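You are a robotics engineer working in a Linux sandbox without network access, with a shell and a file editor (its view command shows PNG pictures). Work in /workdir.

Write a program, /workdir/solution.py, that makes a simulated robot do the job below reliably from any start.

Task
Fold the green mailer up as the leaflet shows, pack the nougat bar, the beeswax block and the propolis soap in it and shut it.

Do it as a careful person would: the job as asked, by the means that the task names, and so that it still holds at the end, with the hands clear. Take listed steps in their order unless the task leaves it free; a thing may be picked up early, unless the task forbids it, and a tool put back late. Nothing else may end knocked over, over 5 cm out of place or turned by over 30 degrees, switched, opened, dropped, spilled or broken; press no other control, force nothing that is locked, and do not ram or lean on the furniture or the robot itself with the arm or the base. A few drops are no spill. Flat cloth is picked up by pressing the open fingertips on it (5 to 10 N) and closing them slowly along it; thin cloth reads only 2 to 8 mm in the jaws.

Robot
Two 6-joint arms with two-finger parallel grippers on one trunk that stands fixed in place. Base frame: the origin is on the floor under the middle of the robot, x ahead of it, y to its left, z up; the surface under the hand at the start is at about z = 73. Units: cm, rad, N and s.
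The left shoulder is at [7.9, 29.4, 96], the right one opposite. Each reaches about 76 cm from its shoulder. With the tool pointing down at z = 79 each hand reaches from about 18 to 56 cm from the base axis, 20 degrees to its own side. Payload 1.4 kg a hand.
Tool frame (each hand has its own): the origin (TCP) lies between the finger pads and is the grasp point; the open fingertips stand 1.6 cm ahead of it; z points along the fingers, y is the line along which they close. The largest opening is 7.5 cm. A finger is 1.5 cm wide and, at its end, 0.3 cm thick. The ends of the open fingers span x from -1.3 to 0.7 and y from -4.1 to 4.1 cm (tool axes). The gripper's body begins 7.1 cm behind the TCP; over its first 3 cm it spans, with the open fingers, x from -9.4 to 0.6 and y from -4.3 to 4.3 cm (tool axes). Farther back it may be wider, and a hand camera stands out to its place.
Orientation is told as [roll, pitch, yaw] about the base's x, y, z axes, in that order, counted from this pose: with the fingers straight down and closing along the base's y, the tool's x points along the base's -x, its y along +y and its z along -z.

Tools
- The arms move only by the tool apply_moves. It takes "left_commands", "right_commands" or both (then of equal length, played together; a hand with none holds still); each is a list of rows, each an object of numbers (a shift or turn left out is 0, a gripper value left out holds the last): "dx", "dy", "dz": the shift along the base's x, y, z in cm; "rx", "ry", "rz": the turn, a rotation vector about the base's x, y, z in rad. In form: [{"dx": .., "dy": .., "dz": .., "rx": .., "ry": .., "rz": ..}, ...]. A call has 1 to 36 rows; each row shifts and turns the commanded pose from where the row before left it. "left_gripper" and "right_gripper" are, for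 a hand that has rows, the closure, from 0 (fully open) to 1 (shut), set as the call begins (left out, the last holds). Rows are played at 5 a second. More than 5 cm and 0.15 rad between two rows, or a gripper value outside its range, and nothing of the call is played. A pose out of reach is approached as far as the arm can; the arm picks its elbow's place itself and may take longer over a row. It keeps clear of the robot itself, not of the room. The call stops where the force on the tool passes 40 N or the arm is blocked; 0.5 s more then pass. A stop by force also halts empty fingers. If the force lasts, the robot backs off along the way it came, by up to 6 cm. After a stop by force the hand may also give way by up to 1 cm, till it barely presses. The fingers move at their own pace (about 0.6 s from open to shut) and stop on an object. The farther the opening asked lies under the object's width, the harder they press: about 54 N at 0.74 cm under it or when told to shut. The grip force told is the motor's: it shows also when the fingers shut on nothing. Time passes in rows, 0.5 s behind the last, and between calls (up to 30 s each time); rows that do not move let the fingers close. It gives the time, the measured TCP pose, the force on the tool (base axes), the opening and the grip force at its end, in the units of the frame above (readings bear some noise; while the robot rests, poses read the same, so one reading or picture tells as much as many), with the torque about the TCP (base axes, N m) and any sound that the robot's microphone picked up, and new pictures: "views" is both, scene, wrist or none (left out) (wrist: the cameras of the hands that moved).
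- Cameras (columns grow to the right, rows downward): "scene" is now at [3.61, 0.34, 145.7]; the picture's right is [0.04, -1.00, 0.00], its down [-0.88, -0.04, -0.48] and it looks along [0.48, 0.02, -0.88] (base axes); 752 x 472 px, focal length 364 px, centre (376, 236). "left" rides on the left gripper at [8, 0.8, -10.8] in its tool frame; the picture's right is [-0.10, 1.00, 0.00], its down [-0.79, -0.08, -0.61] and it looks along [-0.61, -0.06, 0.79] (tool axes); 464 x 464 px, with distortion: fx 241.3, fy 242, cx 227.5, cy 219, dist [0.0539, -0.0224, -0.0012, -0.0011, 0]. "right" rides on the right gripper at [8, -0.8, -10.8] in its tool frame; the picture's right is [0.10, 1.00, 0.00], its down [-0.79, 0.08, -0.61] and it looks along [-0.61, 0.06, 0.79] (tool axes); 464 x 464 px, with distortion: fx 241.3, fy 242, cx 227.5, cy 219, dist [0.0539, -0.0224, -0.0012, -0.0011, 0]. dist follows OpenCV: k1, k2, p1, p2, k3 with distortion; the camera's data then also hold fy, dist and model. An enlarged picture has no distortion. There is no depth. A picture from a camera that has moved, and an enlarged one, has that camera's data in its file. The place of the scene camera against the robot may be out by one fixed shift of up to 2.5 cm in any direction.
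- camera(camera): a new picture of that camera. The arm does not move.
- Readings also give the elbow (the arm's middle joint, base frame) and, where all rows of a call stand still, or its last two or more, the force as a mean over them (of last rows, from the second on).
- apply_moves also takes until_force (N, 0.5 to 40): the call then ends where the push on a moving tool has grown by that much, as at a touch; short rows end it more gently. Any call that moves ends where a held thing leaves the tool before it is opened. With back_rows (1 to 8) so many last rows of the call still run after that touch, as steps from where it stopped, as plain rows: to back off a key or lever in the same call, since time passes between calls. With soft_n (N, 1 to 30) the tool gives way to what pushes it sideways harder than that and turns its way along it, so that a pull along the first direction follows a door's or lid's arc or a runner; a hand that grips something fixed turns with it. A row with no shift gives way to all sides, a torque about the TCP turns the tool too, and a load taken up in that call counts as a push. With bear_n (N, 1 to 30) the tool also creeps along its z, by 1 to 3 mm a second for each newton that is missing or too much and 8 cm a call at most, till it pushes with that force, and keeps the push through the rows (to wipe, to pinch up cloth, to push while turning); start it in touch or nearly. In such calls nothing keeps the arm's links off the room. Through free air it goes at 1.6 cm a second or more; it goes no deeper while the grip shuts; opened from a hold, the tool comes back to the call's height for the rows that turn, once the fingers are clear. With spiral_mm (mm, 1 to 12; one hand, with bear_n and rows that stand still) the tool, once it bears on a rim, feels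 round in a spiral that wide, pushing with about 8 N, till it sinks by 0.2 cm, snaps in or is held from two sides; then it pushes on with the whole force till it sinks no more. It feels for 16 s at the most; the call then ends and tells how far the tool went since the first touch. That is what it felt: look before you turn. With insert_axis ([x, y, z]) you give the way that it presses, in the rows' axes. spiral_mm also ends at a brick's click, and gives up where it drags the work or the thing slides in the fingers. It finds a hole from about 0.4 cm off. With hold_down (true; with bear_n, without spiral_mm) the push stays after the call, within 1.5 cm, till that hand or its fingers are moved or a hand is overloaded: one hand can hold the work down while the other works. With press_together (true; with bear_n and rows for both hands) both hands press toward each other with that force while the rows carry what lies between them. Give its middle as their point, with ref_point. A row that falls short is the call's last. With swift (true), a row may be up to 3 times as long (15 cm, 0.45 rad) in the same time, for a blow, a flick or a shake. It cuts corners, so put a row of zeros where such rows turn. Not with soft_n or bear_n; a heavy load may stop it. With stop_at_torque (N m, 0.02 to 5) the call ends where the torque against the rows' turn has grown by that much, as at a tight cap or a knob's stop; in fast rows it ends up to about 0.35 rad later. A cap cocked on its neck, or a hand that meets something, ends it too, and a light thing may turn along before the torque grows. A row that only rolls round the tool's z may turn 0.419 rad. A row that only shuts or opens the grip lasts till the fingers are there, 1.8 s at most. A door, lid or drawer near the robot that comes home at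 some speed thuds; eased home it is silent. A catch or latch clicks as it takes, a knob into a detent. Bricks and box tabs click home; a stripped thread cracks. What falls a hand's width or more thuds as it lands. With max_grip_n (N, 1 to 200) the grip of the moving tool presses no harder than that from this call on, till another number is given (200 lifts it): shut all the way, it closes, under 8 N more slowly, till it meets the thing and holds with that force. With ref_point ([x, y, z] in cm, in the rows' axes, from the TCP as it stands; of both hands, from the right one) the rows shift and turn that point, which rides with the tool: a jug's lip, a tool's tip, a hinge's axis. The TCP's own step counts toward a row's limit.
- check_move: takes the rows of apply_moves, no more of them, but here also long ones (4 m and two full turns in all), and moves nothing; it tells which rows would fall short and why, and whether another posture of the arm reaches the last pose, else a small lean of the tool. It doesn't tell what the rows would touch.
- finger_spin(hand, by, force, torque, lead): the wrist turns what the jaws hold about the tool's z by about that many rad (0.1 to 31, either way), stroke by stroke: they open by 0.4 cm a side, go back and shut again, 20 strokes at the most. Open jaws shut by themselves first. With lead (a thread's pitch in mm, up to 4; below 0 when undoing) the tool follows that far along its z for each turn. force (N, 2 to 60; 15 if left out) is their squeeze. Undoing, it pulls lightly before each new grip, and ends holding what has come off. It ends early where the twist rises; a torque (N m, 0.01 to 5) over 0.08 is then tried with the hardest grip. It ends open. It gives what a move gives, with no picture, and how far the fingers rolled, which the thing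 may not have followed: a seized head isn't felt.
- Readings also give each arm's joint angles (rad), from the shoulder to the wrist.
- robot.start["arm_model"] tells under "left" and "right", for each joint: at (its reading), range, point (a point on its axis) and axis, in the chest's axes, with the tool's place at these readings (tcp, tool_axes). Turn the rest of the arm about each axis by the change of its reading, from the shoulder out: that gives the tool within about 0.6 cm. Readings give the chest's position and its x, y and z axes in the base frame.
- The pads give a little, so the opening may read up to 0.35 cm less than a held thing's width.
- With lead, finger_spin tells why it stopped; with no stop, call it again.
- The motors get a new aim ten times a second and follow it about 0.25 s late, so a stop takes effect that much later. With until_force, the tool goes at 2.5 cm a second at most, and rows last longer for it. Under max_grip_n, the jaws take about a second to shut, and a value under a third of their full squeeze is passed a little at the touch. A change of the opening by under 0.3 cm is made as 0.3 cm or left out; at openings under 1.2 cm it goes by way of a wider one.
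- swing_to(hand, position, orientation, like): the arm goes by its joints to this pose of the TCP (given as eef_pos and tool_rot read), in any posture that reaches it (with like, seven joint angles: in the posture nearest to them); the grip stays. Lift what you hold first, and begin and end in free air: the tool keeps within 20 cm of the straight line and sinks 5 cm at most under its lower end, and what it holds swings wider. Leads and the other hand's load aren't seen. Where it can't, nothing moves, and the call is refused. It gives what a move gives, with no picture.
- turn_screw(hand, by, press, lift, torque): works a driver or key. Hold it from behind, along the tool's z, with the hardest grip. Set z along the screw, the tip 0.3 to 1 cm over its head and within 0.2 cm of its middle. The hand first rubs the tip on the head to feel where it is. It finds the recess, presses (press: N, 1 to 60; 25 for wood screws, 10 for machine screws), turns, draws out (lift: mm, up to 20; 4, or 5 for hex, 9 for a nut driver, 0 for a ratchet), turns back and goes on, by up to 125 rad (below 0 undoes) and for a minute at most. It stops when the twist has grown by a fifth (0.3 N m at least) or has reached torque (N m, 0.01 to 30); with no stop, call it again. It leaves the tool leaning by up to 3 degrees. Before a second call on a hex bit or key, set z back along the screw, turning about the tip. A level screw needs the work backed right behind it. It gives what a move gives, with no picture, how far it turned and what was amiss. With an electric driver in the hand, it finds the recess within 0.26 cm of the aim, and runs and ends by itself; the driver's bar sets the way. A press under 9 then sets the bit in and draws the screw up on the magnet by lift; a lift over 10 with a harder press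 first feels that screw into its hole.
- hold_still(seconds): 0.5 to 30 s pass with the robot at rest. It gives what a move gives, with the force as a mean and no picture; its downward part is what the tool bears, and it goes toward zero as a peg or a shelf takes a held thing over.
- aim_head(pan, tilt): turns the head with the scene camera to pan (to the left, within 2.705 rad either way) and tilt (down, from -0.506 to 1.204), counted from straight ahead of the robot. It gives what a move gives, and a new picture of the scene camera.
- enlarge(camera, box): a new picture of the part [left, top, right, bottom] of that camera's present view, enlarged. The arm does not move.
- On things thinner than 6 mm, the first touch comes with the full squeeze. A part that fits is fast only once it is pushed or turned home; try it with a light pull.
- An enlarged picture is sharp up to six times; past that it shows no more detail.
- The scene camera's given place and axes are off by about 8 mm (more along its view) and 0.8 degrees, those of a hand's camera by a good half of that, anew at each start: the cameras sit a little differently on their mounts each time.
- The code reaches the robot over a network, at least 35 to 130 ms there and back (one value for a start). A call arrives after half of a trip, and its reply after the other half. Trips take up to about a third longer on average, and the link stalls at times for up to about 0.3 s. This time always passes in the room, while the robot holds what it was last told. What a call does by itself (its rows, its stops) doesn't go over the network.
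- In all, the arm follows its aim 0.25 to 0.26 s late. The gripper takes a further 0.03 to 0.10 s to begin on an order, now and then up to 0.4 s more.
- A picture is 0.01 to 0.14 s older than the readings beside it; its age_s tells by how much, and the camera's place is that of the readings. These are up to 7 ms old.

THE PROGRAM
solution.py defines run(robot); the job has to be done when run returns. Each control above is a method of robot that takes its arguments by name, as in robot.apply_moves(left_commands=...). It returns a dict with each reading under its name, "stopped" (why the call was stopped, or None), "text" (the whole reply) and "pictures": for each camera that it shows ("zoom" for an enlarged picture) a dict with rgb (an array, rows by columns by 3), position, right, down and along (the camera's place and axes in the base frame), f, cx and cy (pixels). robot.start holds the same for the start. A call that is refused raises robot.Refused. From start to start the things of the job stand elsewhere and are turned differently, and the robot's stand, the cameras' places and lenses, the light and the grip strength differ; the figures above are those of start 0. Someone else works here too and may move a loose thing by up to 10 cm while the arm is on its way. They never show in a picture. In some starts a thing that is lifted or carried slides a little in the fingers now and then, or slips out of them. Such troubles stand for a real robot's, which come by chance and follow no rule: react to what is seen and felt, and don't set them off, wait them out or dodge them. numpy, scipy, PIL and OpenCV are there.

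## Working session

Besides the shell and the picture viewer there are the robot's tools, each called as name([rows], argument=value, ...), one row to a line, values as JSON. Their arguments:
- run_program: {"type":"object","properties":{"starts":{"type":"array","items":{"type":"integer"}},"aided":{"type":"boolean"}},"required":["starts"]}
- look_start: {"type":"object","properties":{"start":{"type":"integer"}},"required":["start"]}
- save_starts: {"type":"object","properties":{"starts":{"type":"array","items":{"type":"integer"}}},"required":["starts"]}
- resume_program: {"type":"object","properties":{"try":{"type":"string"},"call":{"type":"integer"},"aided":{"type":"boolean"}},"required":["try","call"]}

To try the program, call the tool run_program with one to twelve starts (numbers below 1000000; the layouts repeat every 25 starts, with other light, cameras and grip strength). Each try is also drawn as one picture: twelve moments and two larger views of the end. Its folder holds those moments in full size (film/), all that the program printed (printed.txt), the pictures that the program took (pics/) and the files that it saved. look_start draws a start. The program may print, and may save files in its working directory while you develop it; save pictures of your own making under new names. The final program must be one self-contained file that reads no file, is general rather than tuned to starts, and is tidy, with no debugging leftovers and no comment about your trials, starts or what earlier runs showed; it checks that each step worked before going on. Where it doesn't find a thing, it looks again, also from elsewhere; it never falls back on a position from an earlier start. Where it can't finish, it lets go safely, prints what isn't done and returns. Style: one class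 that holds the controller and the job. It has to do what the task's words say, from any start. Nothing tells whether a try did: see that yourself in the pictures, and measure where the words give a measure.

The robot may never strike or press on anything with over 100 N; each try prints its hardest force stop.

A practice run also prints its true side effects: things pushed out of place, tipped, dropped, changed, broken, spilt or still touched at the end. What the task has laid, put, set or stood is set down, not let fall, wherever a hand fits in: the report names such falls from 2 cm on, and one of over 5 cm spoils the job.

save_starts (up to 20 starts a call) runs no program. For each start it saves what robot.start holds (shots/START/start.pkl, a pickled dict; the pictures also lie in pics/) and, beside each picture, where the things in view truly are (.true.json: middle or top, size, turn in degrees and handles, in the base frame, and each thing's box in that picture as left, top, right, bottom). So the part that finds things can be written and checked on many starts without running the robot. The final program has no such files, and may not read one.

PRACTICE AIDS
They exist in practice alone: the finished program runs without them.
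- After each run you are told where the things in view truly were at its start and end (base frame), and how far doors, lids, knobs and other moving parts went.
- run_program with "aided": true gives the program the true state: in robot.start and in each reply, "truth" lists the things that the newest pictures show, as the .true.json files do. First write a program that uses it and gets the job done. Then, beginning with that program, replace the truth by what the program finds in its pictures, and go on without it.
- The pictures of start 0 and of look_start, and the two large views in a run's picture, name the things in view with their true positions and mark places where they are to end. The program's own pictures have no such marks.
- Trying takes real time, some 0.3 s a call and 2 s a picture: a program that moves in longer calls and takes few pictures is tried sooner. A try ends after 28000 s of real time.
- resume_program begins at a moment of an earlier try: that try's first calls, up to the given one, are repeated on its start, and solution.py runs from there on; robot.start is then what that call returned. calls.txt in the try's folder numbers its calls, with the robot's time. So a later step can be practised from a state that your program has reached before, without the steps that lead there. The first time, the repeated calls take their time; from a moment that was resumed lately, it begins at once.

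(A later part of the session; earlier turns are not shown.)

```bash
cd /workdir && cat src/e_fold.py
```

```text
    # ------------------------------------------------- moving the flat blank

    def box_place(self):
        return np.array([self.box[key] for key in PLACE])

    def sideways_place(self):
        """The place at which the front wall faces one hand and the lid the other."""
        return np.array([self.home, 0, self.box["yaw"] - wrap(self.box["yaw"], 180)])

    def drag_poses(self, side, track, away, cam):
        """A fingertip's way down onto the blank and along a track, led by the friction."""
        frames = [table_frame(x, y, -90) for x, y, _ in track]
        poses = [self.at(side, 0, 0, z, 20, away, cam, frame=frames[0]) for z in (5, 1.2)]
        for frame, heading in zip(frames, [np.zeros(3), *np.diff(track, axis=0)]):
            pull = frame.axes.T @ heading * [side, 1, 0] / max(np.linalg.norm(heading), 0.2)
            poses.append(self.at(side, 0, 0, 0.1, 20, away, cam, push=7 * (0.65 * pull - UP), frame=frame))
        return poses

    def drag_paths(self, start, end):
        """Paths on which two fingertips slide the blank from one place to the other, or None."""
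        frames = [table_frame(*(start + (end - start) * share)) for share in np.linspace(0, 1, 9)]
        tracks = [np.array([self.point(*spot, frame) for frame in frames]) for spot in DRAG_SPOTS]
        pairs = [pair for pair in permutations(tracks, 2) if (pair[1] - pair[0])[:, 1].min() > 12.5]

        def cost(pair):
            strain = sum(np.hypot(track[:, 0] - 40, (track[:, 1] + 12 * side) / 2).max() ** 2
                         for side, track in zip(SIDES, pair))
            return np.sqrt(strain) + 3000 / np.linalg.norm(pair[1][0] - pair[0][0]) ** 2

        for pair in sorted(pairs, key=cost)[:8]:
            paths = {}
            for side, track in zip(SIDES, pair):
                trailing = np.clip(1.5 * (track[-1, 0] - track[0, 0]) - 8, -18, 5)
                for away in (trailing, trailing - 10, trailing - 20):
                    poses = self.drag_poses(side, track, away, -45 if track[:, 0].min() < 33 else -80)
                    if self.room(side, [poses[0], poses[2], poses[-1]]) > 4:
                        paths[side] = poses
                        break
            if len(paths) == 2 and self.reachable(
                    {side: [*self.swing_path(side, poses[0]), *poses[2::2], shifted(poses[-1], [-1, 0, 1])]
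                     for side, poses in paths.items()}):
                return paths
        return None

    def drag_blank(self):
        """One stroke toward the sideways place."""
        start = self.box_place()
        way = self.sideways_place() - start
        way[2] /= max(1, np.ceil(abs(way[2]) / 48))
        paths = self.drag_paths(start, start + way) or self.drag_paths(start, start + way / 2)
        if paths is None:
            raise Failure("the blank is out of reach")
        self.swing({side: poses[0] for side, poses in paths.items()}, jaws=0, grip=FULL_GRIP)
        self.check_place(1.5)
        self.move({side: poses[1] for side, poses in paths.items()})
        self.move({side: poses[2] for side, poses in paths.items()}, step=0.6)
        self.touches += [(side, self.joints(side)) for side in SIDES]
        self.move({side: poses[3:] for side, poses in paths.items()}, step=1.2)
        for _ in range(2):
            lags = {side: np.clip(poses[-1].place - self.true_pose(side).place, -1, 1) for side, poses in paths.items()}
            self.move({side: shifted(self.aim[side], lag * [1, 1, 0]) for side, lag in lags.items()}, step=0.8)
        self.lift_off(*SIDES)
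        self.ready(*SIDES)
        self.look_for_blank()

    def look_for_blank(self):
        self.find_mailer()
        self.look()

    def lies_sideways(self, slack=1.0):
        return (np.abs(self.sideways_place() - self.box_place()) < slack * np.array([1.8, 2, 6])).all()

    def lay_sideways(self, slack=1.0):
        self.repeat(self.drag_blank, lambda: self.lies_sideways(slack), self.look_for_blank, tries=8)
        self.front_side = RIGHT if abs(wrap(self.box["yaw"])) < 90 else LEFT
        self.update_frame()

    # ---------------------------------------------------- front and back wall

    def press_down(self, side, u, out, push):
        """Hold the card down with the closed fingertips."""
        self.go(side, (u, FOLD_LINE, 3.5, out), (u, FOLD_LINE, 1.2, out), jaws=0)
        self.go(side, (u, FOLD_LINE, 0.1, out, 0, -90, 0, (0, 0, -3)), step=0.7)
        self.go(side, (u, FOLD_LINE, 0.1, out, 0, -90, 0, push), step=1)

    def lift_off(self, *sides):
        """Take the load off the fingertips, then raise them."""
        rest = {side: self.true_pose(side) for side in sides}
        self.move({side: [shifted(pose, UP * z) for z in (0.3, 3.5)] for side, pose in rest.items()}, step=1.2)

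    @staticmethod
    def behind_wall(angle, radius, out, stiffness=0):
        """The waypoint of a fingertip that folds the wall on its side of the sideways blank."""
        force, bearing = stiffness * (0.47 * angle + 5) * RAD / radius, min(angle, 140)
        return (HALF_DEPTH + radius * cos(angle) + 0.15 * sin(angle), FOLD_LINE,
                0.08 + radius * sin(angle) - 0.15 * cos(angle), out, 0, -90, 0,
                (-force * sin(bearing), 0, force * cos(bearing)))

    def lift_front_edge(self, depth):
        """Push a finger pad against the front edge and raise it, so that the back crease keeps a bend."""
        side = self.front_side

        def pad(u, v, z, force=0.0, angle=0):
            return u, FOLD_LINE + v, z, 8.5, 0, -90, -1.5, (-force * cos(angle), 0, -force * sin(angle))

        def lifted(angle, force=7.5, radius=14.05):
            return pad(radius * cos(angle) - HALF_DEPTH, 0, radius * sin(angle), force, angle * 0.6)

        self.go(side, pad(10.3, 1, 3), pad(10.3, 1, 1.4), jaws=3)
        self.go(side, pad(10.3, 1, -depth), pad(9.4, -0.6, -depth, 2.5), pad(9.4, 0.4, -depth, 5),
                pad(9.4, 0, -depth, 7.5), step=0.6)
        self.go(side, pad(9.4, 0, 0.7, 7.5), rows=8)
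        self.go(side, lifted(10), step=0.6)
        self.go(side, lifted(20), lifted(32), lifted(44), step=1.2)
        u, _, z = self.tip(side)
        if np.hypot(u + 1.5 + HALF_DEPTH, z) < 13:
            self.go(side, pad(11, 0, 8))
            return False
        self.go(side, lifted(30), lifted(20, 5), lifted(18, 0, 16.5), step=1.5)
        return True

    def fold_front_wall(self):
        self.lay_sideways(slack=2)
        hand, holder = self.front_side, -self.front_side
        self.swing({holder: self.at(holder, 8, FOLD_LINE, 7, 20)}, jaws=0, grip=FULL_GRIP)
        self.press_down(holder, 7, 20, (-3, 0, -18))
        self.check_place(1.5)
        self.swing({hand: self.at(hand, 11, FOLD_LINE, 6, 8)})
        if not any(self.lift_front_edge(depth) for depth in (0.2, 0.4, 0.05)):
            raise Failure("the front edge does not come up")
        self.go(hand, (11, FOLD_LINE, 2, 55), (7.3, FOLD_LINE, 1, 55), jaws=0)
        self.lift_off(holder)
        self.press_down(holder, 0, 25, (-5, 0, -20))
        for angles in ((45, 70, 90), (110, 128), (142,), (152,)):
            self.go(hand, *(self.behind_wall(angle, 3.6, np.interp(angle, (45, 110), (55, 40)), 12)
                            for angle in angles), step=1)
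        self.go(hand, *(self.behind_wall(angle, radius, 40)
                        for angle, radius in ((130, 3.6), (100, 3.6), (70, 4), (55, 6), (60, 9))), step=1.5)
        self.ready(hand)
        self.look({"front": (0, 90), "back": (0, 30)}, front=70, back=14)
        self.lift_off(holder)
        self.go(holder, (12, FOLD_LINE, 9, 35), (25, FOLD_LINE, 9, 45))

    def fold_back_wall(self):
        hand, holder = -self.front_side, self.front_side
        if not self.lies_sideways(slack=2):
            self.carry_box(holder, (5.25, -1, 1.8, 18, 0, -90), self.sideways_place())
            self.ready(holder)
            self.look()
        self.swing({hand: self.at(hand, 26, FOLD_LINE, 9, 55), holder: self.at(holder, 6, FOLD_LINE, 10, 25)},
                   jaws=0, grip=FULL_GRIP)
        self.go(holder, (2, FOLD_LINE, 7, 25))
        self.press_down(holder, 0, 25, (-3, 0, -14))
        self.check_place(1.5, {"back": (0, 60)})
        self.go(hand, (25, FOLD_LINE, 2.6, 60), (17.5, FOLD_LINE, 2.4, 60))
        for arc in (((35, 12.5), (55, 12), (60, 8), (68, 4.2)), ((90, 3.7), (110, 3.7), (128, 3.7)),
                    ((142, 3.7),), ((152, 3.7),)):
            self.go(hand, *(self.behind_wall(angle, radius, np.interp(angle, (70, 110), (60, 48)), 16)
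                            for angle, radius in arc), step=1.5)
        self.go(hand, *(self.behind_wall(angle, radius, 50)
                        for angle, radius in ((130, 3.7), (100, 3.7), (70, 4), (45, 5), (25, 9))), step=1.5)
        self.go(hand, (20, FOLD_LINE, 6, 40), (28, FOLD_LINE, 12, 20))
        self.lift_off(holder)
        self.go(holder, (3, FOLD_LINE, 9, 25), (16, FOLD_LINE, 12, 20))
        self.look({"back": (0, 90), "lid": (-45, 10), "front": (40, 90)}, back=68, lid=-18)

    def look_at_ends(self):
        self.look({"front": (0, 90), "back": (0, 90), "lid": (-45, 10)})

    def fold_ends(self):
        self.repeat(self.fold_front_wall, lambda: self.box["front"] > 50, self.look_at_ends)
        self.repeat(self.fold_back_wall, lambda: self.box["back"] > 50, self.look_at_ends)

    def carry_box(self, side, grip, goal):
        """Take the box by its front wall at the waypoint `grip` and set it down at the goal."""
        start, (u, v, z, *slant) = self.box_place(), grip
        goal = start + wrap(goal - start)

        def poses(share, lift=0.0):
            x, y, yaw = start + (goal - start) * share
            return self.at(side, u, v, z + lift, *slant, frame=table_frame(x, y, yaw - 90 * self.front_side))

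        def above(pose, z):
            return shifted(pose, z * pose.axes[:, 2] / pose.axes[2, 2])

        self.swing({side: above(poses(0), 8)}, jaws=3, grip=FULL_GRIP)
        self.move({side: [above(poses(0), 5), poses(0)]})
        self.set_jaws(side, 0, 30, rows=4)
        self.move({side: [poses(share, 0.3) for share in np.linspace(0, 1, 9)[1:]] + [poses(1)]}, carrying=True)
        self.set_jaws(side, 2.5)
        self.move({side: above(poses(1), 8)})
        self.box.update(zip(PLACE, goal))

    def turn_box(self):
        """One stroke that turns the front wall toward the robot."""
        side, (_, _, yaw) = self.front_side, self.box_place()
        first_half = abs(wrap(yaw + 90)) > 55
        grip = (5.25, -1, 1.8, 18, 0, -90) if first_half else (5.25, 3, 1.8, 18, 0, 90)
        self.carry_box(side, grip, np.array([self.home, 0, 35 * side * first_half - 90]))
        self.go(side, (12, 0, 12, 18, 0, -20 if first_half else 70))
        self.look()

    def face_front(self):
        self.repeat(self.turn_box, lambda: abs(wrap(self.box["yaw"] + 90)) < 8, self.look, tries=4)
        self.ready(*SIDES)
        self.front_side = 0
        self.look_at_ends()

    def centre_box(self):
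        """Bring the box back to the work place if it has strayed."""
        def carry():
            side = RIGHT if self.box["y"] < 0 else LEFT
            self.ready(-side)
            self.carry_box(side, self.on_front_wall(self.box["front"], 2.9), goal)
            self.go(side, (14, -5, 12, 30, 0, 0))
            self.ready(side)
            self.look()

        goal = np.array([self.home, 0, -90])
        self.repeat(carry, lambda: (np.abs(wrap(goal - self.box_place())) < [1.5, 2.5, 7]).all(), self.look)

    # ---------------------------------------------------- ears and side walls

    @staticmethod
    def on_front_wall(angle, radius=1.6):
        """The waypoint of a hand that holds the front wall from above."""
        return 3.6 + (radius - 1.6) * 0.62, -HALF_DEPTH - radius * cos(angle), 0.08 + radius * sin(angle), 32, angle - 90, 0

    def take_front_wall(self, side):
        angle = self.box["front"]
        self.swing({side: self.at(side, *self.on_front_wall(angle, 11))}, jaws=3, grip=FULL_GRIP)
        self.go(side, self.on_front_wall(angle, 6), self.on_front_wall(angle))
        self.set_jaws(side, 0, rows=4)
        self.go(side, self.on_front_wall(HELD_WALL), rows=2)
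        self.check_place(1.5, front=HELD_WALL)

    def leave_front_wall(self, side, angle=HELD_WALL):
        self.set_jaws(side, 3)
        self.go(side, self.on_front_wall(angle, 10))

    def fold_ear(self, side, end):
        """Sweep the front (-1) or back (+1) ear inward with the closed fingers."""
        wall = self.box["back" if end > 0 else "front"]

        def behind(angle, radius=3.1):
            depth = radius * sin(angle) - 0.35 * cos(angle)
            return (8 + radius * cos(angle) + 0.35 * sin(angle), end * (HALF_DEPTH + 1.8 * cos(wall) - depth * sin(wall)),
                    0.08 + 1.8 * sin(wall) + depth * cos(wall), 50, 0, 0)

        self.swing({side: self.at(side, 16, end * 7, 8, 50, 0, 0)}, jaws=0)
        self.go(side, (14, end * 7, 2, 50, 0, 0), behind(-15))
        self.go(side, *map(behind, (30, 60, 90, 115, 135, 150)), step=1.3)
        self.go(side, behind(120), behind(85, 3.3), behind(55, 4), (14, end * 2, 5, 50, 0, 0), step=1.5)

    def fold_ears(self, side):
        ears = {end: f"{HAND[side]} {name} ear" for end, name in ((-1, "front"), (1, "back"))}
        for _ in range(3):
            unfolded = [end for end, ear in ears.items() if self.box[ear] < 52]
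            if not unfolded:
                return
            for end in unfolded:
                self.fold_ear(side, end)
            self.go(side, (20, 0, 8, 50, 0, -20))
            self.look({"back": (45, 90), **dict.fromkeys(ears.values(), (0, 100))}, **dict.fromkeys(ears.values(), 70))
        if min(self.box[ear] for ear in ears.values()) < 45:
            raise Failure(f"the {HAND[side]} ears do not stay in")

    def raise_side(self, side):
        """Tilt the box by its front wall, get the fingers under the side wall and crease it."""
        v, outer, level = -1.8, f"{HAND[side]} outer", self.at(-side, *self.on_front_wall(HELD_WALL))
        tilted = swung(level, self.point(-side * 8.32, 0, 0), self.frame.axes[:, 1], -side * 8)
        for _ in range(3):
            self.swing({side: self.at(side, 21, v, 7, 60)}, jaws=0)
            self.move({-side: tilted})
            self.go(side, (21, v, 4, 60), (20, v, 1.5, 60), (16, v, 1.5, 60))
            self.move({-side: level, side: self.at(side, 15, v, 3.6, 60)}, rows=3)
            self.go(side, (12, v, 6.4, 60), (8.3, v, 7.5, 50), step=1.5)
            self.go(side, (13, v, 6.4, 60), (18, v, 4.5, 60), (20, v, 6, 55), (23, v, 11, 40))
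            self.look({outer: (0, 90)}, **{outer: 40})
            if self.box[outer] > 20:
                return
        raise Failure(f"the {HAND[side]} side wall does not stay raised")

    def look_at_walls(self):
        ranges = {"front": (45, 95), "back": (45, 95)}
        for hand in HAND.values():
            ranges.update({f"{hand} front ear": (0, 100), f"{hand} back ear": (0, 100), f"{hand} outer": (0, 90)})
        self.look(ranges)

    def fold_ears_and_sides(self):
        def folded(side, with_wall):
            hand = HAND[side]
            return (min(self.box[f"{hand} front ear"], self.box[f"{hand} back ear"]) > 45
                    and (not with_wall or self.box[f"{hand} outer"] > 14))

        def fold(side, with_wall):
            self.centre_box()
            self.take_front_wall(-side)
            self.fold_ears(side)
            if with_wall:
                self.raise_side(side)
            self.leave_front_wall(-side)
            self.ready(*SIDES)
            self.look_at_walls()

        for step in ((RIGHT, False), (LEFT, True), (RIGHT, True)):
            self.repeat(lambda: fold(*step), lambda: folded(*step), self.look_at_walls)

    @staticmethod
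    def side_at(side, outer, top, inner, ears):
        hand = HAND[side]
        return {f"{hand} outer": outer, f"{hand} top": top, f"{hand} inner": inner,
                f"{hand} front ear": ears, f"{hand} back ear": ears}

    def straddle(self, side, outer, inner, away):
        """Put the fingertips at two places (u, z) on either side of the rolling wall."""
        du, dz = np.subtract(inner, outer)
        opening = np.hypot(du, dz)
        self.go(side, (outer[0], 0, outer[1], np.arctan2(dz, -du) / RAD, away, -90, -opening / 2),
                jaws=opening, rows=4)

    def stand_side_up(self, side):
        """Get under the side wall and raise it, which also pushes the ears in."""
        self.swing({side: self.at(side, 21, 0, 10, 45)}, jaws=0, grip=FULL_GRIP)
        self.go(side, (20.5, 0, 1.5, 60), (15.5, 0, 1.4, 60))
        self.go(side, (12.6, 0, 1.4, 60), (11.2, 0, 2.5, 60), (10, 0, 3.6, 60), (9.1, 0, 4.3, 60), step=0.7)
        for outer, inner in (((9.6, 3.4), (8.6, 5.2)), ((10, 3.1), (8.2, 6.5)), ((10.3, 2.8), (7.7, 7.6))):
            self.straddle(side, outer, inner, 0)

    def roll_side(self, side):
        """Roll the inner wall over the ears. Were the outer wall to lean in, the ears would be wedged away."""
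        self.box.update(self.side_at(side, 45, 40, 55, 70))
        for fingers in (((9.3, 2.6), (5.8, 7), 0), ((9, 2.2), (5.4, 5.2), -11), ((8.8, 1.9), (5.5, 3.4), -22),
                        ((8.6, 1.3), (5.2, 1.7), -22)):
            self.straddle(side, *fingers)
        self.cage_side(side)

    def cage_side(self, side):
        self.straddle(side, (8.65, 1.2), (5.8, 1.45), -22)

    def pinch_side(self, side, grip):
        self.go(side, (7.95, 0, 1.7, 0, -22), jaws=0, grip=grip, rows=7 if grip < FULL_GRIP else 4)
        if self.read(side, "width") < 0.55:
            raise Failure(f"the {HAND[side]} side wall is not in the jaws")

    def leave_wall(self, side, opening):
        """Open the jaws round a side wall or an ear and draw them off."""
        self.move({side: self.true_pose(side)}, rows=2)
        self.set_jaws(side, opening)
        self.withdraw(side, 7.5 - self.tip(side)[2])

    def right_wall(self, side, end):
        """Take the front (-1) or back (+1) ear and push it down till its wall meets the other, rolled side."""
        def on_ear(wall):
            return (end * (HALF_DEPTH + 1.6 * cos(wall) - 3 * sin(wall)), 0.15 + 1.6 * sin(wall) + 3 * cos(wall),
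                    0, end * (84 - wall) - 28)

        def turned_in(wall, force):
            crease = self.frame.axes @ [0, end * cos(wall), sin(wall)]
            return swung(self.at(side, 8, *on_ear(wall), push=(0, 0, -force)),
                         self.point(side * 8, end * HALF_DEPTH, 0), crease, -side * end * 5)

        v, z, _, lean = grip = on_ear(self.box["back" if end > 0 else "front"])
        self.go(side, (9, v + (7 - z) * np.tan(lean * RAD), 7, 3, lean), (8.7, *grip), jaws=4.6, grip=FULL_GRIP)
        self.go(side, (8.1, *grip), jaws=0, rows=4)
        self.move({side: turned_in(82, 8)}, rows=3)
        self.attempt(lambda: self.move({side: [turned_in(90, 12), turned_in(99, 13)]}, rows=3))
        at_stop = self.true_pose(side)._replace(wrench=turned_in(90, 5).wrench)
        self.move({side: at_stop}, rows=3)
        # There the wall leans in a little and would catch the side's top.
        self.move({side: swung(at_stop, self.point(0, end * HALF_DEPTH, 0.15), self.frame.axes[:, 0], -end * 2.2)}, rows=3)

    def square_walls(self, side):
        """The free hand sets the back wall upright, then the front wall. A light pinch on the ears keeps them so."""
        helper = -side
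        self.go(helper, (14, -3, 10, 20, -20, -50))
        self.look({"front": (55, 95), "back": (50, 95)}, **self.side_at(side, 90, 75, 85, 90))
        self.right_wall(helper, 1)
        self.pinch_side(side, 10)
        self.leave_wall(helper, 1.6)
        self.go(helper, (14, -3, 10, 20, -20, -50))
        self.look({"front": (55, 95)}, back=91, **self.side_at(side, 90, 65, 115, 90))
        self.right_wall(helper, -1)

    def push_tab_home(self, side, squeeze, lowest):
        """Slide the pinching fingers down the rolled wall. True if its tab clicks."""
        def clicked():
            return any("click" in sound for sound in self.heard)

        self.pinch_side(side, FULL_GRIP)
        self.set_jaws(side, 0, squeeze, rows=2)
        for z in (1, 0.5, lowest):
            self.attempt(lambda: self.go(side, (7.9, 0, z, 0, -22), rows=3))
            if clicked() and z < 1:
                break
        self.go(side, (7.9, 0, self.tip(side)[2], 0, -22), rows=2)
        return clicked()

    def lock_side(self, side):
        helper, first = -side, not self.locked
        self.centre_box()
        if first:
            self.take_front_wall(helper)
        else:
            self.swing({helper: self.at(helper, 8.5, -3.3, 9, 4, -22)}, jaws=3.6, grip=FULL_GRIP)
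            self.go(helper, (7.95, 0, 1.7, 0, -22))
            self.pinch_side(helper, FULL_GRIP)
            self.check_place(1.5)
        self.stand_side_up(side)
        if first:
            self.go(helper, self.on_front_wall(83), rows=3)
        self.roll_side(side)
        if first:
            self.leave_front_wall(helper, 83)
        self.heard.clear()
        for squeeze, lowest in ((21, -0.2), (25, -0.35), (29, -0.45), (33, -0.5)):
            if first:
                self.square_walls(side)
            clicked = self.push_tab_home(side, squeeze, lowest)
            if first:
                self.leave_wall(helper, 1.6)
            if clicked:
                break
            self.set_jaws(side, 1.8)
            self.cage_side(side)
        else:
            raise Failure(f"the {HAND[side]} side wall did not click")
        self.locked.add(side)
        for hand in (side,) if first else SIDES:
            self.leave_wall(hand, 3.6)
            self.go(hand, (14, -1, 11, 25, -10))
        self.ready(*SIDES)
        self.look_at_sides()

    def look_at_sides(self):
        """See which side walls stay locked: only these keep the front and the back wall upright."""
        ranges = {"front": (50, 95), "back": (50, 95), "lid": (-45, 20)}
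        for side, hand in HAND.items():
            if side in self.locked:
                self.box.update(self.side_at(side, 90, 90, 90, 90), front=90, back=90)
            else:
                ranges[f"{hand} outer"] = (0, 90)
        self.look(ranges)
        if min(self.box["front"], self.box["back"]) < 78:
            self.locked.clear()
        elif self.locked:
            self.box.update(front=90, back=90)

    def lock_sides(self):
        def lock_next():
            self.lock_side(LEFT if self.locked else RIGHT)

        self.repeat(lock_next, lambda: len(self.locked) == 2, self.look_at_sides, tries=6)
        self.todo.remove("fold the mailer")
```

```bash
cd /workdir && cat src/x_dev.py && cat my/exp.py && cat my/build.py && grep -n "def lock_side" -A75 my/src_116/e_fold.py | head -130
```

```text
import sys,pickle,base64,zlib,time,traceback
def P_(*a):
    with open('log.txt','a') as f: print(' '.join(map(str,a)).replace(', ',','),file=f)
def r_(a,n=1): return np.round(np.asarray(a,float),n).tolist()
TN={'front':'front wall','back':'back wall','lid':'lid','flap':'tuck flap'}; AB={'front':'F','back':'B','lid':'L','flap':'T'}
for h_ in ('left','right'):
    for a_,b_,c_ in (('front ear','front ear','fe'),('back ear','back ear','be'),('outer','outer wall','o'),('top','wall top','t'),('inner','inner wall','i'),('wing','lid wing','w')):
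        TN[f'{h_} {a_}']=f'{h_} {b_}'; AB[f'{h_} {a_}']=h_[0].upper()+c_
class Rec:
    def __init__(s,rb,n): s.rb=rb; s.n=n; s.tr={}; s.fresh=set(); s.Refused=rb.Refused; s.start=rb.start; s.note(rb.start); s.t=0
    def note(s,r):
        if r.get('truth'):
            s.fresh={t['name'].replace('green mailer ','') for t in r['truth']}
            for t in r['truth']: s.tr[t['name'].replace('green mailer ','')]=t
        s.t=r.get('t',getattr(s,'t',0))
    def __getattr__(s,n):
        def f(**k):
            s.n+=1; r=getattr(s.rb,n)(**k); s.note(r)
            for h in ('left','right'):
                if k.get(h+'_gripper',1)<.95 and r[h+'_width']<7.5*(1-k[h+'_gripper'])-.45: P_('  WIDTH',s.n,who(),h,round(7.5*(1-k[h+'_gripper']),2),r[h+'_width'],r[h+'_grasp_force'],len(k[h+'_commands']),[(a,b) for a,b in r.items() if a not in s.start and a not in ('pictures','truth','text','stopped')])
            if r.get('heard'): P_('  heard',r['heard'],who())
            if n=='apply_moves' and (r['stopped'] or 'short by' in r['text']): P_('  STOP',s.n,who(),r['stopped'],[v for k,v in r.items() if 'short by' in str(v)+k and k!='text'])
            return r
        return f
def who():
    f=sys._getframe(1)
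    while f and (f.f_code.co_name in ('f','move','go','swing','set_jaws','play','look','check_place','<lambda>','ready','find_good','best_place','both','jaws_at','overfold','carry_good','look_at_walls','look_for_blank','look_at_ends','look_at_open_lid','attempt','release','reach_exactly','straddle','pinch_side','cage_side') ): f=f.f_back
    return f'{f.f_code.co_name}:{f.f_lineno}'
class Dev(MailerJob):
    def truth(s,ranges=()):
        tr=s.robot.tr; m=tr.get('green mailer')
        if not m: return ' '.join(f"{AB[k]}={s.box[k]:.0f}" for k in ranges)
        o=f"d{r_([s.box['x']-m['centre'][0],s.box['y']-m['centre'][1],wrap(s.box['yaw']-m['yaw'])])}"+(f" t{m['tilt']}" if m['tilt'] else '')
        for k,n in TN.items():
            if n in s.robot.fresh:
                v=tr[n]['now']
                if k in ranges: o+=f" {AB[k]}={s.box[k]:.0f}/{v:.0f}"
                elif abs(v-s.box[k])>7: o+=f" {AB[k]}({s.box[k]:.0f}/{v:.0f})"
            elif k in ranges: o+=f" {AB[k]}={s.box[k]:.0f}"
        return o
    def track(s,view,box,ranges):
        t=time.process_time(); b,f=super().track(view,box,ranges); s.fit=f; s.cpu=time.process_time()-t
        if SAVE: np.savez_compressed(f'view{s.robot.n}.npz',green=view.green.astype(np.float16),meta=np.array([dict(place=view.place,axes=view.axes,lens=view.lens,box=box,ranges=ranges,res=b,tr=s.robot.tr,fresh=s.robot.fresh)]))
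        return b,f
    def look(s,ranges=None,**e):
        super().look(ranges,**e); P_(f' L{s.robot.n}',who(),r_(s.box_place()),f'{s.fit:.2f}',s.truth(ranges or ()))
    def look_from_side(s,**e):
        super().look_from_side(**e); P_('  side',s.truth(('lid','flap')))
    def find_good(s,view,name,*a,**k):
        g=super().find_good(view,name,*a,**k); t=s.robot.tr.get(name)
        P_(f' G{s.robot.n}',who(),name[:3],g and r_(g[:3]),'EDGE' if g and g.size[1]<2 else '',t and (f"d{r_([g.x-t['centre'][0],g.y-t['centre'][1],wrap(g.yaw-t['yaw'],180)])}" if g else t['centre']),t and t['tilt'] or '')
        return g
    def move(s,paths,*a,**k):
        super().move(paths,*a,**k); w=who()
        for side in paths:
            q=s.joints(side); lim=np.array(s.arms[side]['range'])[JOINTS]; m=np.minimum(q-lim[:,0],lim[:,1]-q)/RAD
            if m.min()<1: P_('  limit',w,HAND[side],m.argmin(),r_(m.min()))
        if w.split(':')[0] in TRACE:
            if TRUTH:
                s.robot.camera(camera='scene'); fr=set(s.robot.fresh)
                for c in ('right','left'):
                    if any(TN[k] not in fr for k in TRUTH): s.robot.camera(camera=c); fr|=s.robot.fresh
                s.robot.fresh=fr
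            P_(f'  {s.robot.n}',w,*(f"{HAND[d][0]}{r_(s.tip(d))} e{r_(s.frame.axes.T@(s.true_pose(d).place-s.aim[d].place)*[d,1,1])} F{np.round(s.frame.axes.T@s.read(d,'contact_force')*[d,1,1]).astype(int).tolist()} w{s.read(d,'width'):.1f}" for d in paths),
               *((f"{AB[k]}={s.robot.tr[TN[k]]['now']:.0f}" for k in TRUTH if TN[k] in s.robot.fresh)))
    def ready(s,*sides,**k):
        super().ready(*sides,**k)
        for d in sides:
            p=s.read_pose(d); e=[np.linalg.norm(p.place-s.sent[d].place),np.linalg.norm(rotation_vector(p.axes@s.sent[d].axes.T))/RAD]
            if e[0]>.8 or e[1]>2: P_('  DESYNC',s.robot.n,who(),HAND[d],r_(e,2))
    def walls(s,tag):
        if not s.robot.tr: return
        fr=set()
        for c in ('scene','right','left'):
            if not {'front wall','back wall'}<=fr: s.robot.camera(camera=c); fr|=s.robot.fresh
        P_('  WALLS',s.robot.n,tag,*(f"{AB[k]}={s.robot.tr[TN[k]]['now']:.1f}" for k in ('front','back','right top') if TN[k] in fr),'t',s.robot.tr['green mailer']['tilt'])
    def right_wall(s,side,end):
        super().right_wall(side,end); s.walls('righted')
    def push_tab_home(s,*a):
        r=super().push_tab_home(*a); s.walls('pushed'); return r
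    def roll_side(s,side):
        super().roll_side(side); s.walls('rolled')
    def solve_errors(s):
        t=time.process_time(); super().solve_errors(); P_(' cal',len(s.sightings[-1][1]),f'{time.process_time()-t:.1f}s',*(r_(s.arm_error[d][:6]/RAD) for d in SIDES),'touch',[r_((lambda p,a,_:(p+s.arm_error[d][6:9]+a@[.15,0,FINGERTIP])[2]-TABLE)(*s.forward(d,q+s.arm_error[d][:6])),2) for d,q in s.touches])
    def let_go(s):
        P_(' LET GO',s.robot.n,repr(sys.exc_info()[1]))
        if HALT: s.robot.enlarge(camera='scene',box=[230,150,520,340]); P_(s.truth()); raise SystemExit_()
        super().let_go()
    def stages(s):
        def wrapped(f):
            def g():
                P_(f'== {f.__name__} call {s.robot.n} t {s.robot.t}')
                st={k:v for k,v in s.__dict__.items() if k not in ('robot','overview','panels','panel_map') and not k.startswith('edge_')}
                st['reading']={k:v for k,v in s.reading.items() if k not in ('pictures','truth')}
                if s.overview: st['overview']=s.overview._replace(colour=None,green=np.zeros(s.overview.green.shape,np.uint8))
                open(f'state_{f.__name__}_{s.robot.n}.txt','w').write(base64.b64encode(zlib.compress(pickle.dumps((s.robot.n,plain(st))))).decode())
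                if f.__name__==STOP: raise SystemExit_()
                f()
            return g
        L=super().stages(); names=[f.__name__ for f in L]
        return [wrapped(f) for f in L[names.index(FROM) if FROM else 0:]]
class SystemExit_(Exception): pass
def plain(o):
    if hasattr(o,'_fields'): return ('@',type(o).__name__,[plain(x) for x in o])
    if isinstance(o,dict): return {k:plain(v) for k,v in o.items()}
    if isinstance(o,(list,tuple)): return type(o)(plain(x) for x in o)
    return o
def rich(o):
    if isinstance(o,tuple) and len(o)==3 and isinstance(o[0],str) and o[0]=='@': return globals()[o[1]](*map(rich,o[2]))
    if isinstance(o,dict): return {k:rich(v) for k,v in o.items()}
    if isinstance(o,(list,tuple)): return type(o)(rich(x) for x in o)
    return o
def run(robot):
    if STATE:
        n,st=pickle.loads(zlib.decompress(base64.b64decode(STATE))); st=rich(st); rec=Rec(robot,n)
        rec.start={**st['reading'],**st['arms0']}; j=Dev(rec); j.__dict__.update(st); j.opening={d:j.read(d,'width') for d in SIDES}
    else: j=Dev(Rec(robot,0)); j.arms0={k:robot.start[k] for k in ('arm_model','chest position')}
    try: j.work()
    except SystemExit_: pass
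    except Exception: P_(traceback.format_exc()[-900:])
    P_('END',j.robot.n,j.robot.t,len(j.todo))
    if j.robot.tr: j.robot.camera(camera='scene'); P_(' '.join(f"{AB[k]}={j.robot.tr[n]['now']:.0f}" for k,n in TN.items() if n in j.robot.fresh))
def push_tab_home(self,side,*a):
    def show(tag):
        self.robot.camera(camera='scene'); fr=set(self.robot.fresh)
        self.robot.camera(camera='right'); fr|=self.robot.fresh
        P_(tag,r_(self.tip(side),2),'Fz',round(self.read(side,'contact_force')[2]),'w',self.read(side,'width'),'g',self.read(side,'grasp_force'),*(f"{AB[k]}={self.robot.tr[TN[k]]['now']:.1f}" for k in ('front','back','right top','right inner') if TN[k] in fr))
        if any('click' in h for h in self.heard): P_('CLICK'); raise SystemExit_()
    def slide(tag,zs):
        for z in zs:
            self.attempt(lambda: self.go(side,(7.9,0,z,0,-22),rows=3)); show(f'{tag} z{z}')
    show('start')
    slide('10N',(1,.5,0,-.3))
    self.go(side,(7.9,0,1.5,0,-22),rows=3); self.set_jaws(side,0,16); show('16N')
    slide('16N',(.5,-.3))
    self.go(side,(7.9,0,1.2,0,-22),rows=3); self.set_jaws(side,0,21); show('21N')
    slide('21N',(.3,-.4))
    self.go(side,(7.9,0,1.2,0,-22),rows=3); self.set_jaws(side,1.3); show('open')
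    self.go(side,(7.85,0,1.9,0,-22),rows=3); show('up'); self.set_jaws(side,0); self.set_jaws(side,0,21); show('21N')
    slide('21N',(.5,-.3))
    raise SystemExit_()
Dev.push_tab_home=push_tab_home
"""build.py [final] [from=RUN:stage] [stop=stage] [trace=a,b] [truth=front,back] [halt=1] [save=1]"""
import sys,glob,py_compile
o=dict(a.split('=') if '=' in a else (a,'1') for a in sys.argv[1:])
src=''.join(open(f).read() for f in sorted(glob.glob('/workdir/src/[a-h]_*.py')))
open('/tmp/m.py','w').write(src)
if 'final' in o: src+=open('/workdir/src/y_run.py').read()
else:
    state=fr=None
    if 'from' in o:
        run,fr=o['from'].split(':'); f=glob.glob(f'/workdir/runs/{run}*/state_{fr}_*.txt')[0]; state=open(f).read(); print('resume',f.split('/')[3],'call',f.split('_')[-1][:-4])
    L=lambda k:[x.replace('_',' ') if k=='truth' else x for x in o.get(k,'').split(',') if x]
    src+=f"\n\nFROM={fr!r}; STOP={o.get('stop')!r}; TRACE={L('trace')!r}; TRUTH={L('truth')!r}; HALT={'halt' in o}; SAVE={'save' in o}\n"+open('/workdir/src/x_dev.py').read()+(open('/workdir/my/exp.py').read() if 'exp' in o else '')+f"STATE={state!r}\n"
open('/workdir/solution.py','w').write(src); py_compile.compile('/workdir/solution.py',doraise=True)
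419:    def lock_side(self, side):
420-        self.roll_side(side)
421-        if not self.push_tab_home(side):
422-            raise Failure(f"the {HAND[side]} side wall did not click")
423-        self.box.update({f"{HAND[side]} {name}": 90 for name in ("outer", "top", "inner")}, **self.ears_at(90, side))
424-
425:    def lock_sides(self):
426-        self.repeat(lambda: self.square_walls(RIGHT), self.walls_upright, self.look_at_walls, tries=5)
427-        self.lock_side(RIGHT)
428-        self.leave_wall(LEFT, 1.6)
429-        self.go(LEFT, (14, -1, 11, 25, -10), (21, 0, 10, 45))
430-        self.look()
431-        self.lock_side(LEFT)
432-        for side in SIDES:
433-            self.leave_wall(side, 4)
434-            self.go(side, (14, -1, 11, 25, -10))
435-        self.ready(*SIDES)
436-        self.look({"lid": (-45, 20)}, front=90, back=90)
437-        self.todo.remove("fold the mailer")
```

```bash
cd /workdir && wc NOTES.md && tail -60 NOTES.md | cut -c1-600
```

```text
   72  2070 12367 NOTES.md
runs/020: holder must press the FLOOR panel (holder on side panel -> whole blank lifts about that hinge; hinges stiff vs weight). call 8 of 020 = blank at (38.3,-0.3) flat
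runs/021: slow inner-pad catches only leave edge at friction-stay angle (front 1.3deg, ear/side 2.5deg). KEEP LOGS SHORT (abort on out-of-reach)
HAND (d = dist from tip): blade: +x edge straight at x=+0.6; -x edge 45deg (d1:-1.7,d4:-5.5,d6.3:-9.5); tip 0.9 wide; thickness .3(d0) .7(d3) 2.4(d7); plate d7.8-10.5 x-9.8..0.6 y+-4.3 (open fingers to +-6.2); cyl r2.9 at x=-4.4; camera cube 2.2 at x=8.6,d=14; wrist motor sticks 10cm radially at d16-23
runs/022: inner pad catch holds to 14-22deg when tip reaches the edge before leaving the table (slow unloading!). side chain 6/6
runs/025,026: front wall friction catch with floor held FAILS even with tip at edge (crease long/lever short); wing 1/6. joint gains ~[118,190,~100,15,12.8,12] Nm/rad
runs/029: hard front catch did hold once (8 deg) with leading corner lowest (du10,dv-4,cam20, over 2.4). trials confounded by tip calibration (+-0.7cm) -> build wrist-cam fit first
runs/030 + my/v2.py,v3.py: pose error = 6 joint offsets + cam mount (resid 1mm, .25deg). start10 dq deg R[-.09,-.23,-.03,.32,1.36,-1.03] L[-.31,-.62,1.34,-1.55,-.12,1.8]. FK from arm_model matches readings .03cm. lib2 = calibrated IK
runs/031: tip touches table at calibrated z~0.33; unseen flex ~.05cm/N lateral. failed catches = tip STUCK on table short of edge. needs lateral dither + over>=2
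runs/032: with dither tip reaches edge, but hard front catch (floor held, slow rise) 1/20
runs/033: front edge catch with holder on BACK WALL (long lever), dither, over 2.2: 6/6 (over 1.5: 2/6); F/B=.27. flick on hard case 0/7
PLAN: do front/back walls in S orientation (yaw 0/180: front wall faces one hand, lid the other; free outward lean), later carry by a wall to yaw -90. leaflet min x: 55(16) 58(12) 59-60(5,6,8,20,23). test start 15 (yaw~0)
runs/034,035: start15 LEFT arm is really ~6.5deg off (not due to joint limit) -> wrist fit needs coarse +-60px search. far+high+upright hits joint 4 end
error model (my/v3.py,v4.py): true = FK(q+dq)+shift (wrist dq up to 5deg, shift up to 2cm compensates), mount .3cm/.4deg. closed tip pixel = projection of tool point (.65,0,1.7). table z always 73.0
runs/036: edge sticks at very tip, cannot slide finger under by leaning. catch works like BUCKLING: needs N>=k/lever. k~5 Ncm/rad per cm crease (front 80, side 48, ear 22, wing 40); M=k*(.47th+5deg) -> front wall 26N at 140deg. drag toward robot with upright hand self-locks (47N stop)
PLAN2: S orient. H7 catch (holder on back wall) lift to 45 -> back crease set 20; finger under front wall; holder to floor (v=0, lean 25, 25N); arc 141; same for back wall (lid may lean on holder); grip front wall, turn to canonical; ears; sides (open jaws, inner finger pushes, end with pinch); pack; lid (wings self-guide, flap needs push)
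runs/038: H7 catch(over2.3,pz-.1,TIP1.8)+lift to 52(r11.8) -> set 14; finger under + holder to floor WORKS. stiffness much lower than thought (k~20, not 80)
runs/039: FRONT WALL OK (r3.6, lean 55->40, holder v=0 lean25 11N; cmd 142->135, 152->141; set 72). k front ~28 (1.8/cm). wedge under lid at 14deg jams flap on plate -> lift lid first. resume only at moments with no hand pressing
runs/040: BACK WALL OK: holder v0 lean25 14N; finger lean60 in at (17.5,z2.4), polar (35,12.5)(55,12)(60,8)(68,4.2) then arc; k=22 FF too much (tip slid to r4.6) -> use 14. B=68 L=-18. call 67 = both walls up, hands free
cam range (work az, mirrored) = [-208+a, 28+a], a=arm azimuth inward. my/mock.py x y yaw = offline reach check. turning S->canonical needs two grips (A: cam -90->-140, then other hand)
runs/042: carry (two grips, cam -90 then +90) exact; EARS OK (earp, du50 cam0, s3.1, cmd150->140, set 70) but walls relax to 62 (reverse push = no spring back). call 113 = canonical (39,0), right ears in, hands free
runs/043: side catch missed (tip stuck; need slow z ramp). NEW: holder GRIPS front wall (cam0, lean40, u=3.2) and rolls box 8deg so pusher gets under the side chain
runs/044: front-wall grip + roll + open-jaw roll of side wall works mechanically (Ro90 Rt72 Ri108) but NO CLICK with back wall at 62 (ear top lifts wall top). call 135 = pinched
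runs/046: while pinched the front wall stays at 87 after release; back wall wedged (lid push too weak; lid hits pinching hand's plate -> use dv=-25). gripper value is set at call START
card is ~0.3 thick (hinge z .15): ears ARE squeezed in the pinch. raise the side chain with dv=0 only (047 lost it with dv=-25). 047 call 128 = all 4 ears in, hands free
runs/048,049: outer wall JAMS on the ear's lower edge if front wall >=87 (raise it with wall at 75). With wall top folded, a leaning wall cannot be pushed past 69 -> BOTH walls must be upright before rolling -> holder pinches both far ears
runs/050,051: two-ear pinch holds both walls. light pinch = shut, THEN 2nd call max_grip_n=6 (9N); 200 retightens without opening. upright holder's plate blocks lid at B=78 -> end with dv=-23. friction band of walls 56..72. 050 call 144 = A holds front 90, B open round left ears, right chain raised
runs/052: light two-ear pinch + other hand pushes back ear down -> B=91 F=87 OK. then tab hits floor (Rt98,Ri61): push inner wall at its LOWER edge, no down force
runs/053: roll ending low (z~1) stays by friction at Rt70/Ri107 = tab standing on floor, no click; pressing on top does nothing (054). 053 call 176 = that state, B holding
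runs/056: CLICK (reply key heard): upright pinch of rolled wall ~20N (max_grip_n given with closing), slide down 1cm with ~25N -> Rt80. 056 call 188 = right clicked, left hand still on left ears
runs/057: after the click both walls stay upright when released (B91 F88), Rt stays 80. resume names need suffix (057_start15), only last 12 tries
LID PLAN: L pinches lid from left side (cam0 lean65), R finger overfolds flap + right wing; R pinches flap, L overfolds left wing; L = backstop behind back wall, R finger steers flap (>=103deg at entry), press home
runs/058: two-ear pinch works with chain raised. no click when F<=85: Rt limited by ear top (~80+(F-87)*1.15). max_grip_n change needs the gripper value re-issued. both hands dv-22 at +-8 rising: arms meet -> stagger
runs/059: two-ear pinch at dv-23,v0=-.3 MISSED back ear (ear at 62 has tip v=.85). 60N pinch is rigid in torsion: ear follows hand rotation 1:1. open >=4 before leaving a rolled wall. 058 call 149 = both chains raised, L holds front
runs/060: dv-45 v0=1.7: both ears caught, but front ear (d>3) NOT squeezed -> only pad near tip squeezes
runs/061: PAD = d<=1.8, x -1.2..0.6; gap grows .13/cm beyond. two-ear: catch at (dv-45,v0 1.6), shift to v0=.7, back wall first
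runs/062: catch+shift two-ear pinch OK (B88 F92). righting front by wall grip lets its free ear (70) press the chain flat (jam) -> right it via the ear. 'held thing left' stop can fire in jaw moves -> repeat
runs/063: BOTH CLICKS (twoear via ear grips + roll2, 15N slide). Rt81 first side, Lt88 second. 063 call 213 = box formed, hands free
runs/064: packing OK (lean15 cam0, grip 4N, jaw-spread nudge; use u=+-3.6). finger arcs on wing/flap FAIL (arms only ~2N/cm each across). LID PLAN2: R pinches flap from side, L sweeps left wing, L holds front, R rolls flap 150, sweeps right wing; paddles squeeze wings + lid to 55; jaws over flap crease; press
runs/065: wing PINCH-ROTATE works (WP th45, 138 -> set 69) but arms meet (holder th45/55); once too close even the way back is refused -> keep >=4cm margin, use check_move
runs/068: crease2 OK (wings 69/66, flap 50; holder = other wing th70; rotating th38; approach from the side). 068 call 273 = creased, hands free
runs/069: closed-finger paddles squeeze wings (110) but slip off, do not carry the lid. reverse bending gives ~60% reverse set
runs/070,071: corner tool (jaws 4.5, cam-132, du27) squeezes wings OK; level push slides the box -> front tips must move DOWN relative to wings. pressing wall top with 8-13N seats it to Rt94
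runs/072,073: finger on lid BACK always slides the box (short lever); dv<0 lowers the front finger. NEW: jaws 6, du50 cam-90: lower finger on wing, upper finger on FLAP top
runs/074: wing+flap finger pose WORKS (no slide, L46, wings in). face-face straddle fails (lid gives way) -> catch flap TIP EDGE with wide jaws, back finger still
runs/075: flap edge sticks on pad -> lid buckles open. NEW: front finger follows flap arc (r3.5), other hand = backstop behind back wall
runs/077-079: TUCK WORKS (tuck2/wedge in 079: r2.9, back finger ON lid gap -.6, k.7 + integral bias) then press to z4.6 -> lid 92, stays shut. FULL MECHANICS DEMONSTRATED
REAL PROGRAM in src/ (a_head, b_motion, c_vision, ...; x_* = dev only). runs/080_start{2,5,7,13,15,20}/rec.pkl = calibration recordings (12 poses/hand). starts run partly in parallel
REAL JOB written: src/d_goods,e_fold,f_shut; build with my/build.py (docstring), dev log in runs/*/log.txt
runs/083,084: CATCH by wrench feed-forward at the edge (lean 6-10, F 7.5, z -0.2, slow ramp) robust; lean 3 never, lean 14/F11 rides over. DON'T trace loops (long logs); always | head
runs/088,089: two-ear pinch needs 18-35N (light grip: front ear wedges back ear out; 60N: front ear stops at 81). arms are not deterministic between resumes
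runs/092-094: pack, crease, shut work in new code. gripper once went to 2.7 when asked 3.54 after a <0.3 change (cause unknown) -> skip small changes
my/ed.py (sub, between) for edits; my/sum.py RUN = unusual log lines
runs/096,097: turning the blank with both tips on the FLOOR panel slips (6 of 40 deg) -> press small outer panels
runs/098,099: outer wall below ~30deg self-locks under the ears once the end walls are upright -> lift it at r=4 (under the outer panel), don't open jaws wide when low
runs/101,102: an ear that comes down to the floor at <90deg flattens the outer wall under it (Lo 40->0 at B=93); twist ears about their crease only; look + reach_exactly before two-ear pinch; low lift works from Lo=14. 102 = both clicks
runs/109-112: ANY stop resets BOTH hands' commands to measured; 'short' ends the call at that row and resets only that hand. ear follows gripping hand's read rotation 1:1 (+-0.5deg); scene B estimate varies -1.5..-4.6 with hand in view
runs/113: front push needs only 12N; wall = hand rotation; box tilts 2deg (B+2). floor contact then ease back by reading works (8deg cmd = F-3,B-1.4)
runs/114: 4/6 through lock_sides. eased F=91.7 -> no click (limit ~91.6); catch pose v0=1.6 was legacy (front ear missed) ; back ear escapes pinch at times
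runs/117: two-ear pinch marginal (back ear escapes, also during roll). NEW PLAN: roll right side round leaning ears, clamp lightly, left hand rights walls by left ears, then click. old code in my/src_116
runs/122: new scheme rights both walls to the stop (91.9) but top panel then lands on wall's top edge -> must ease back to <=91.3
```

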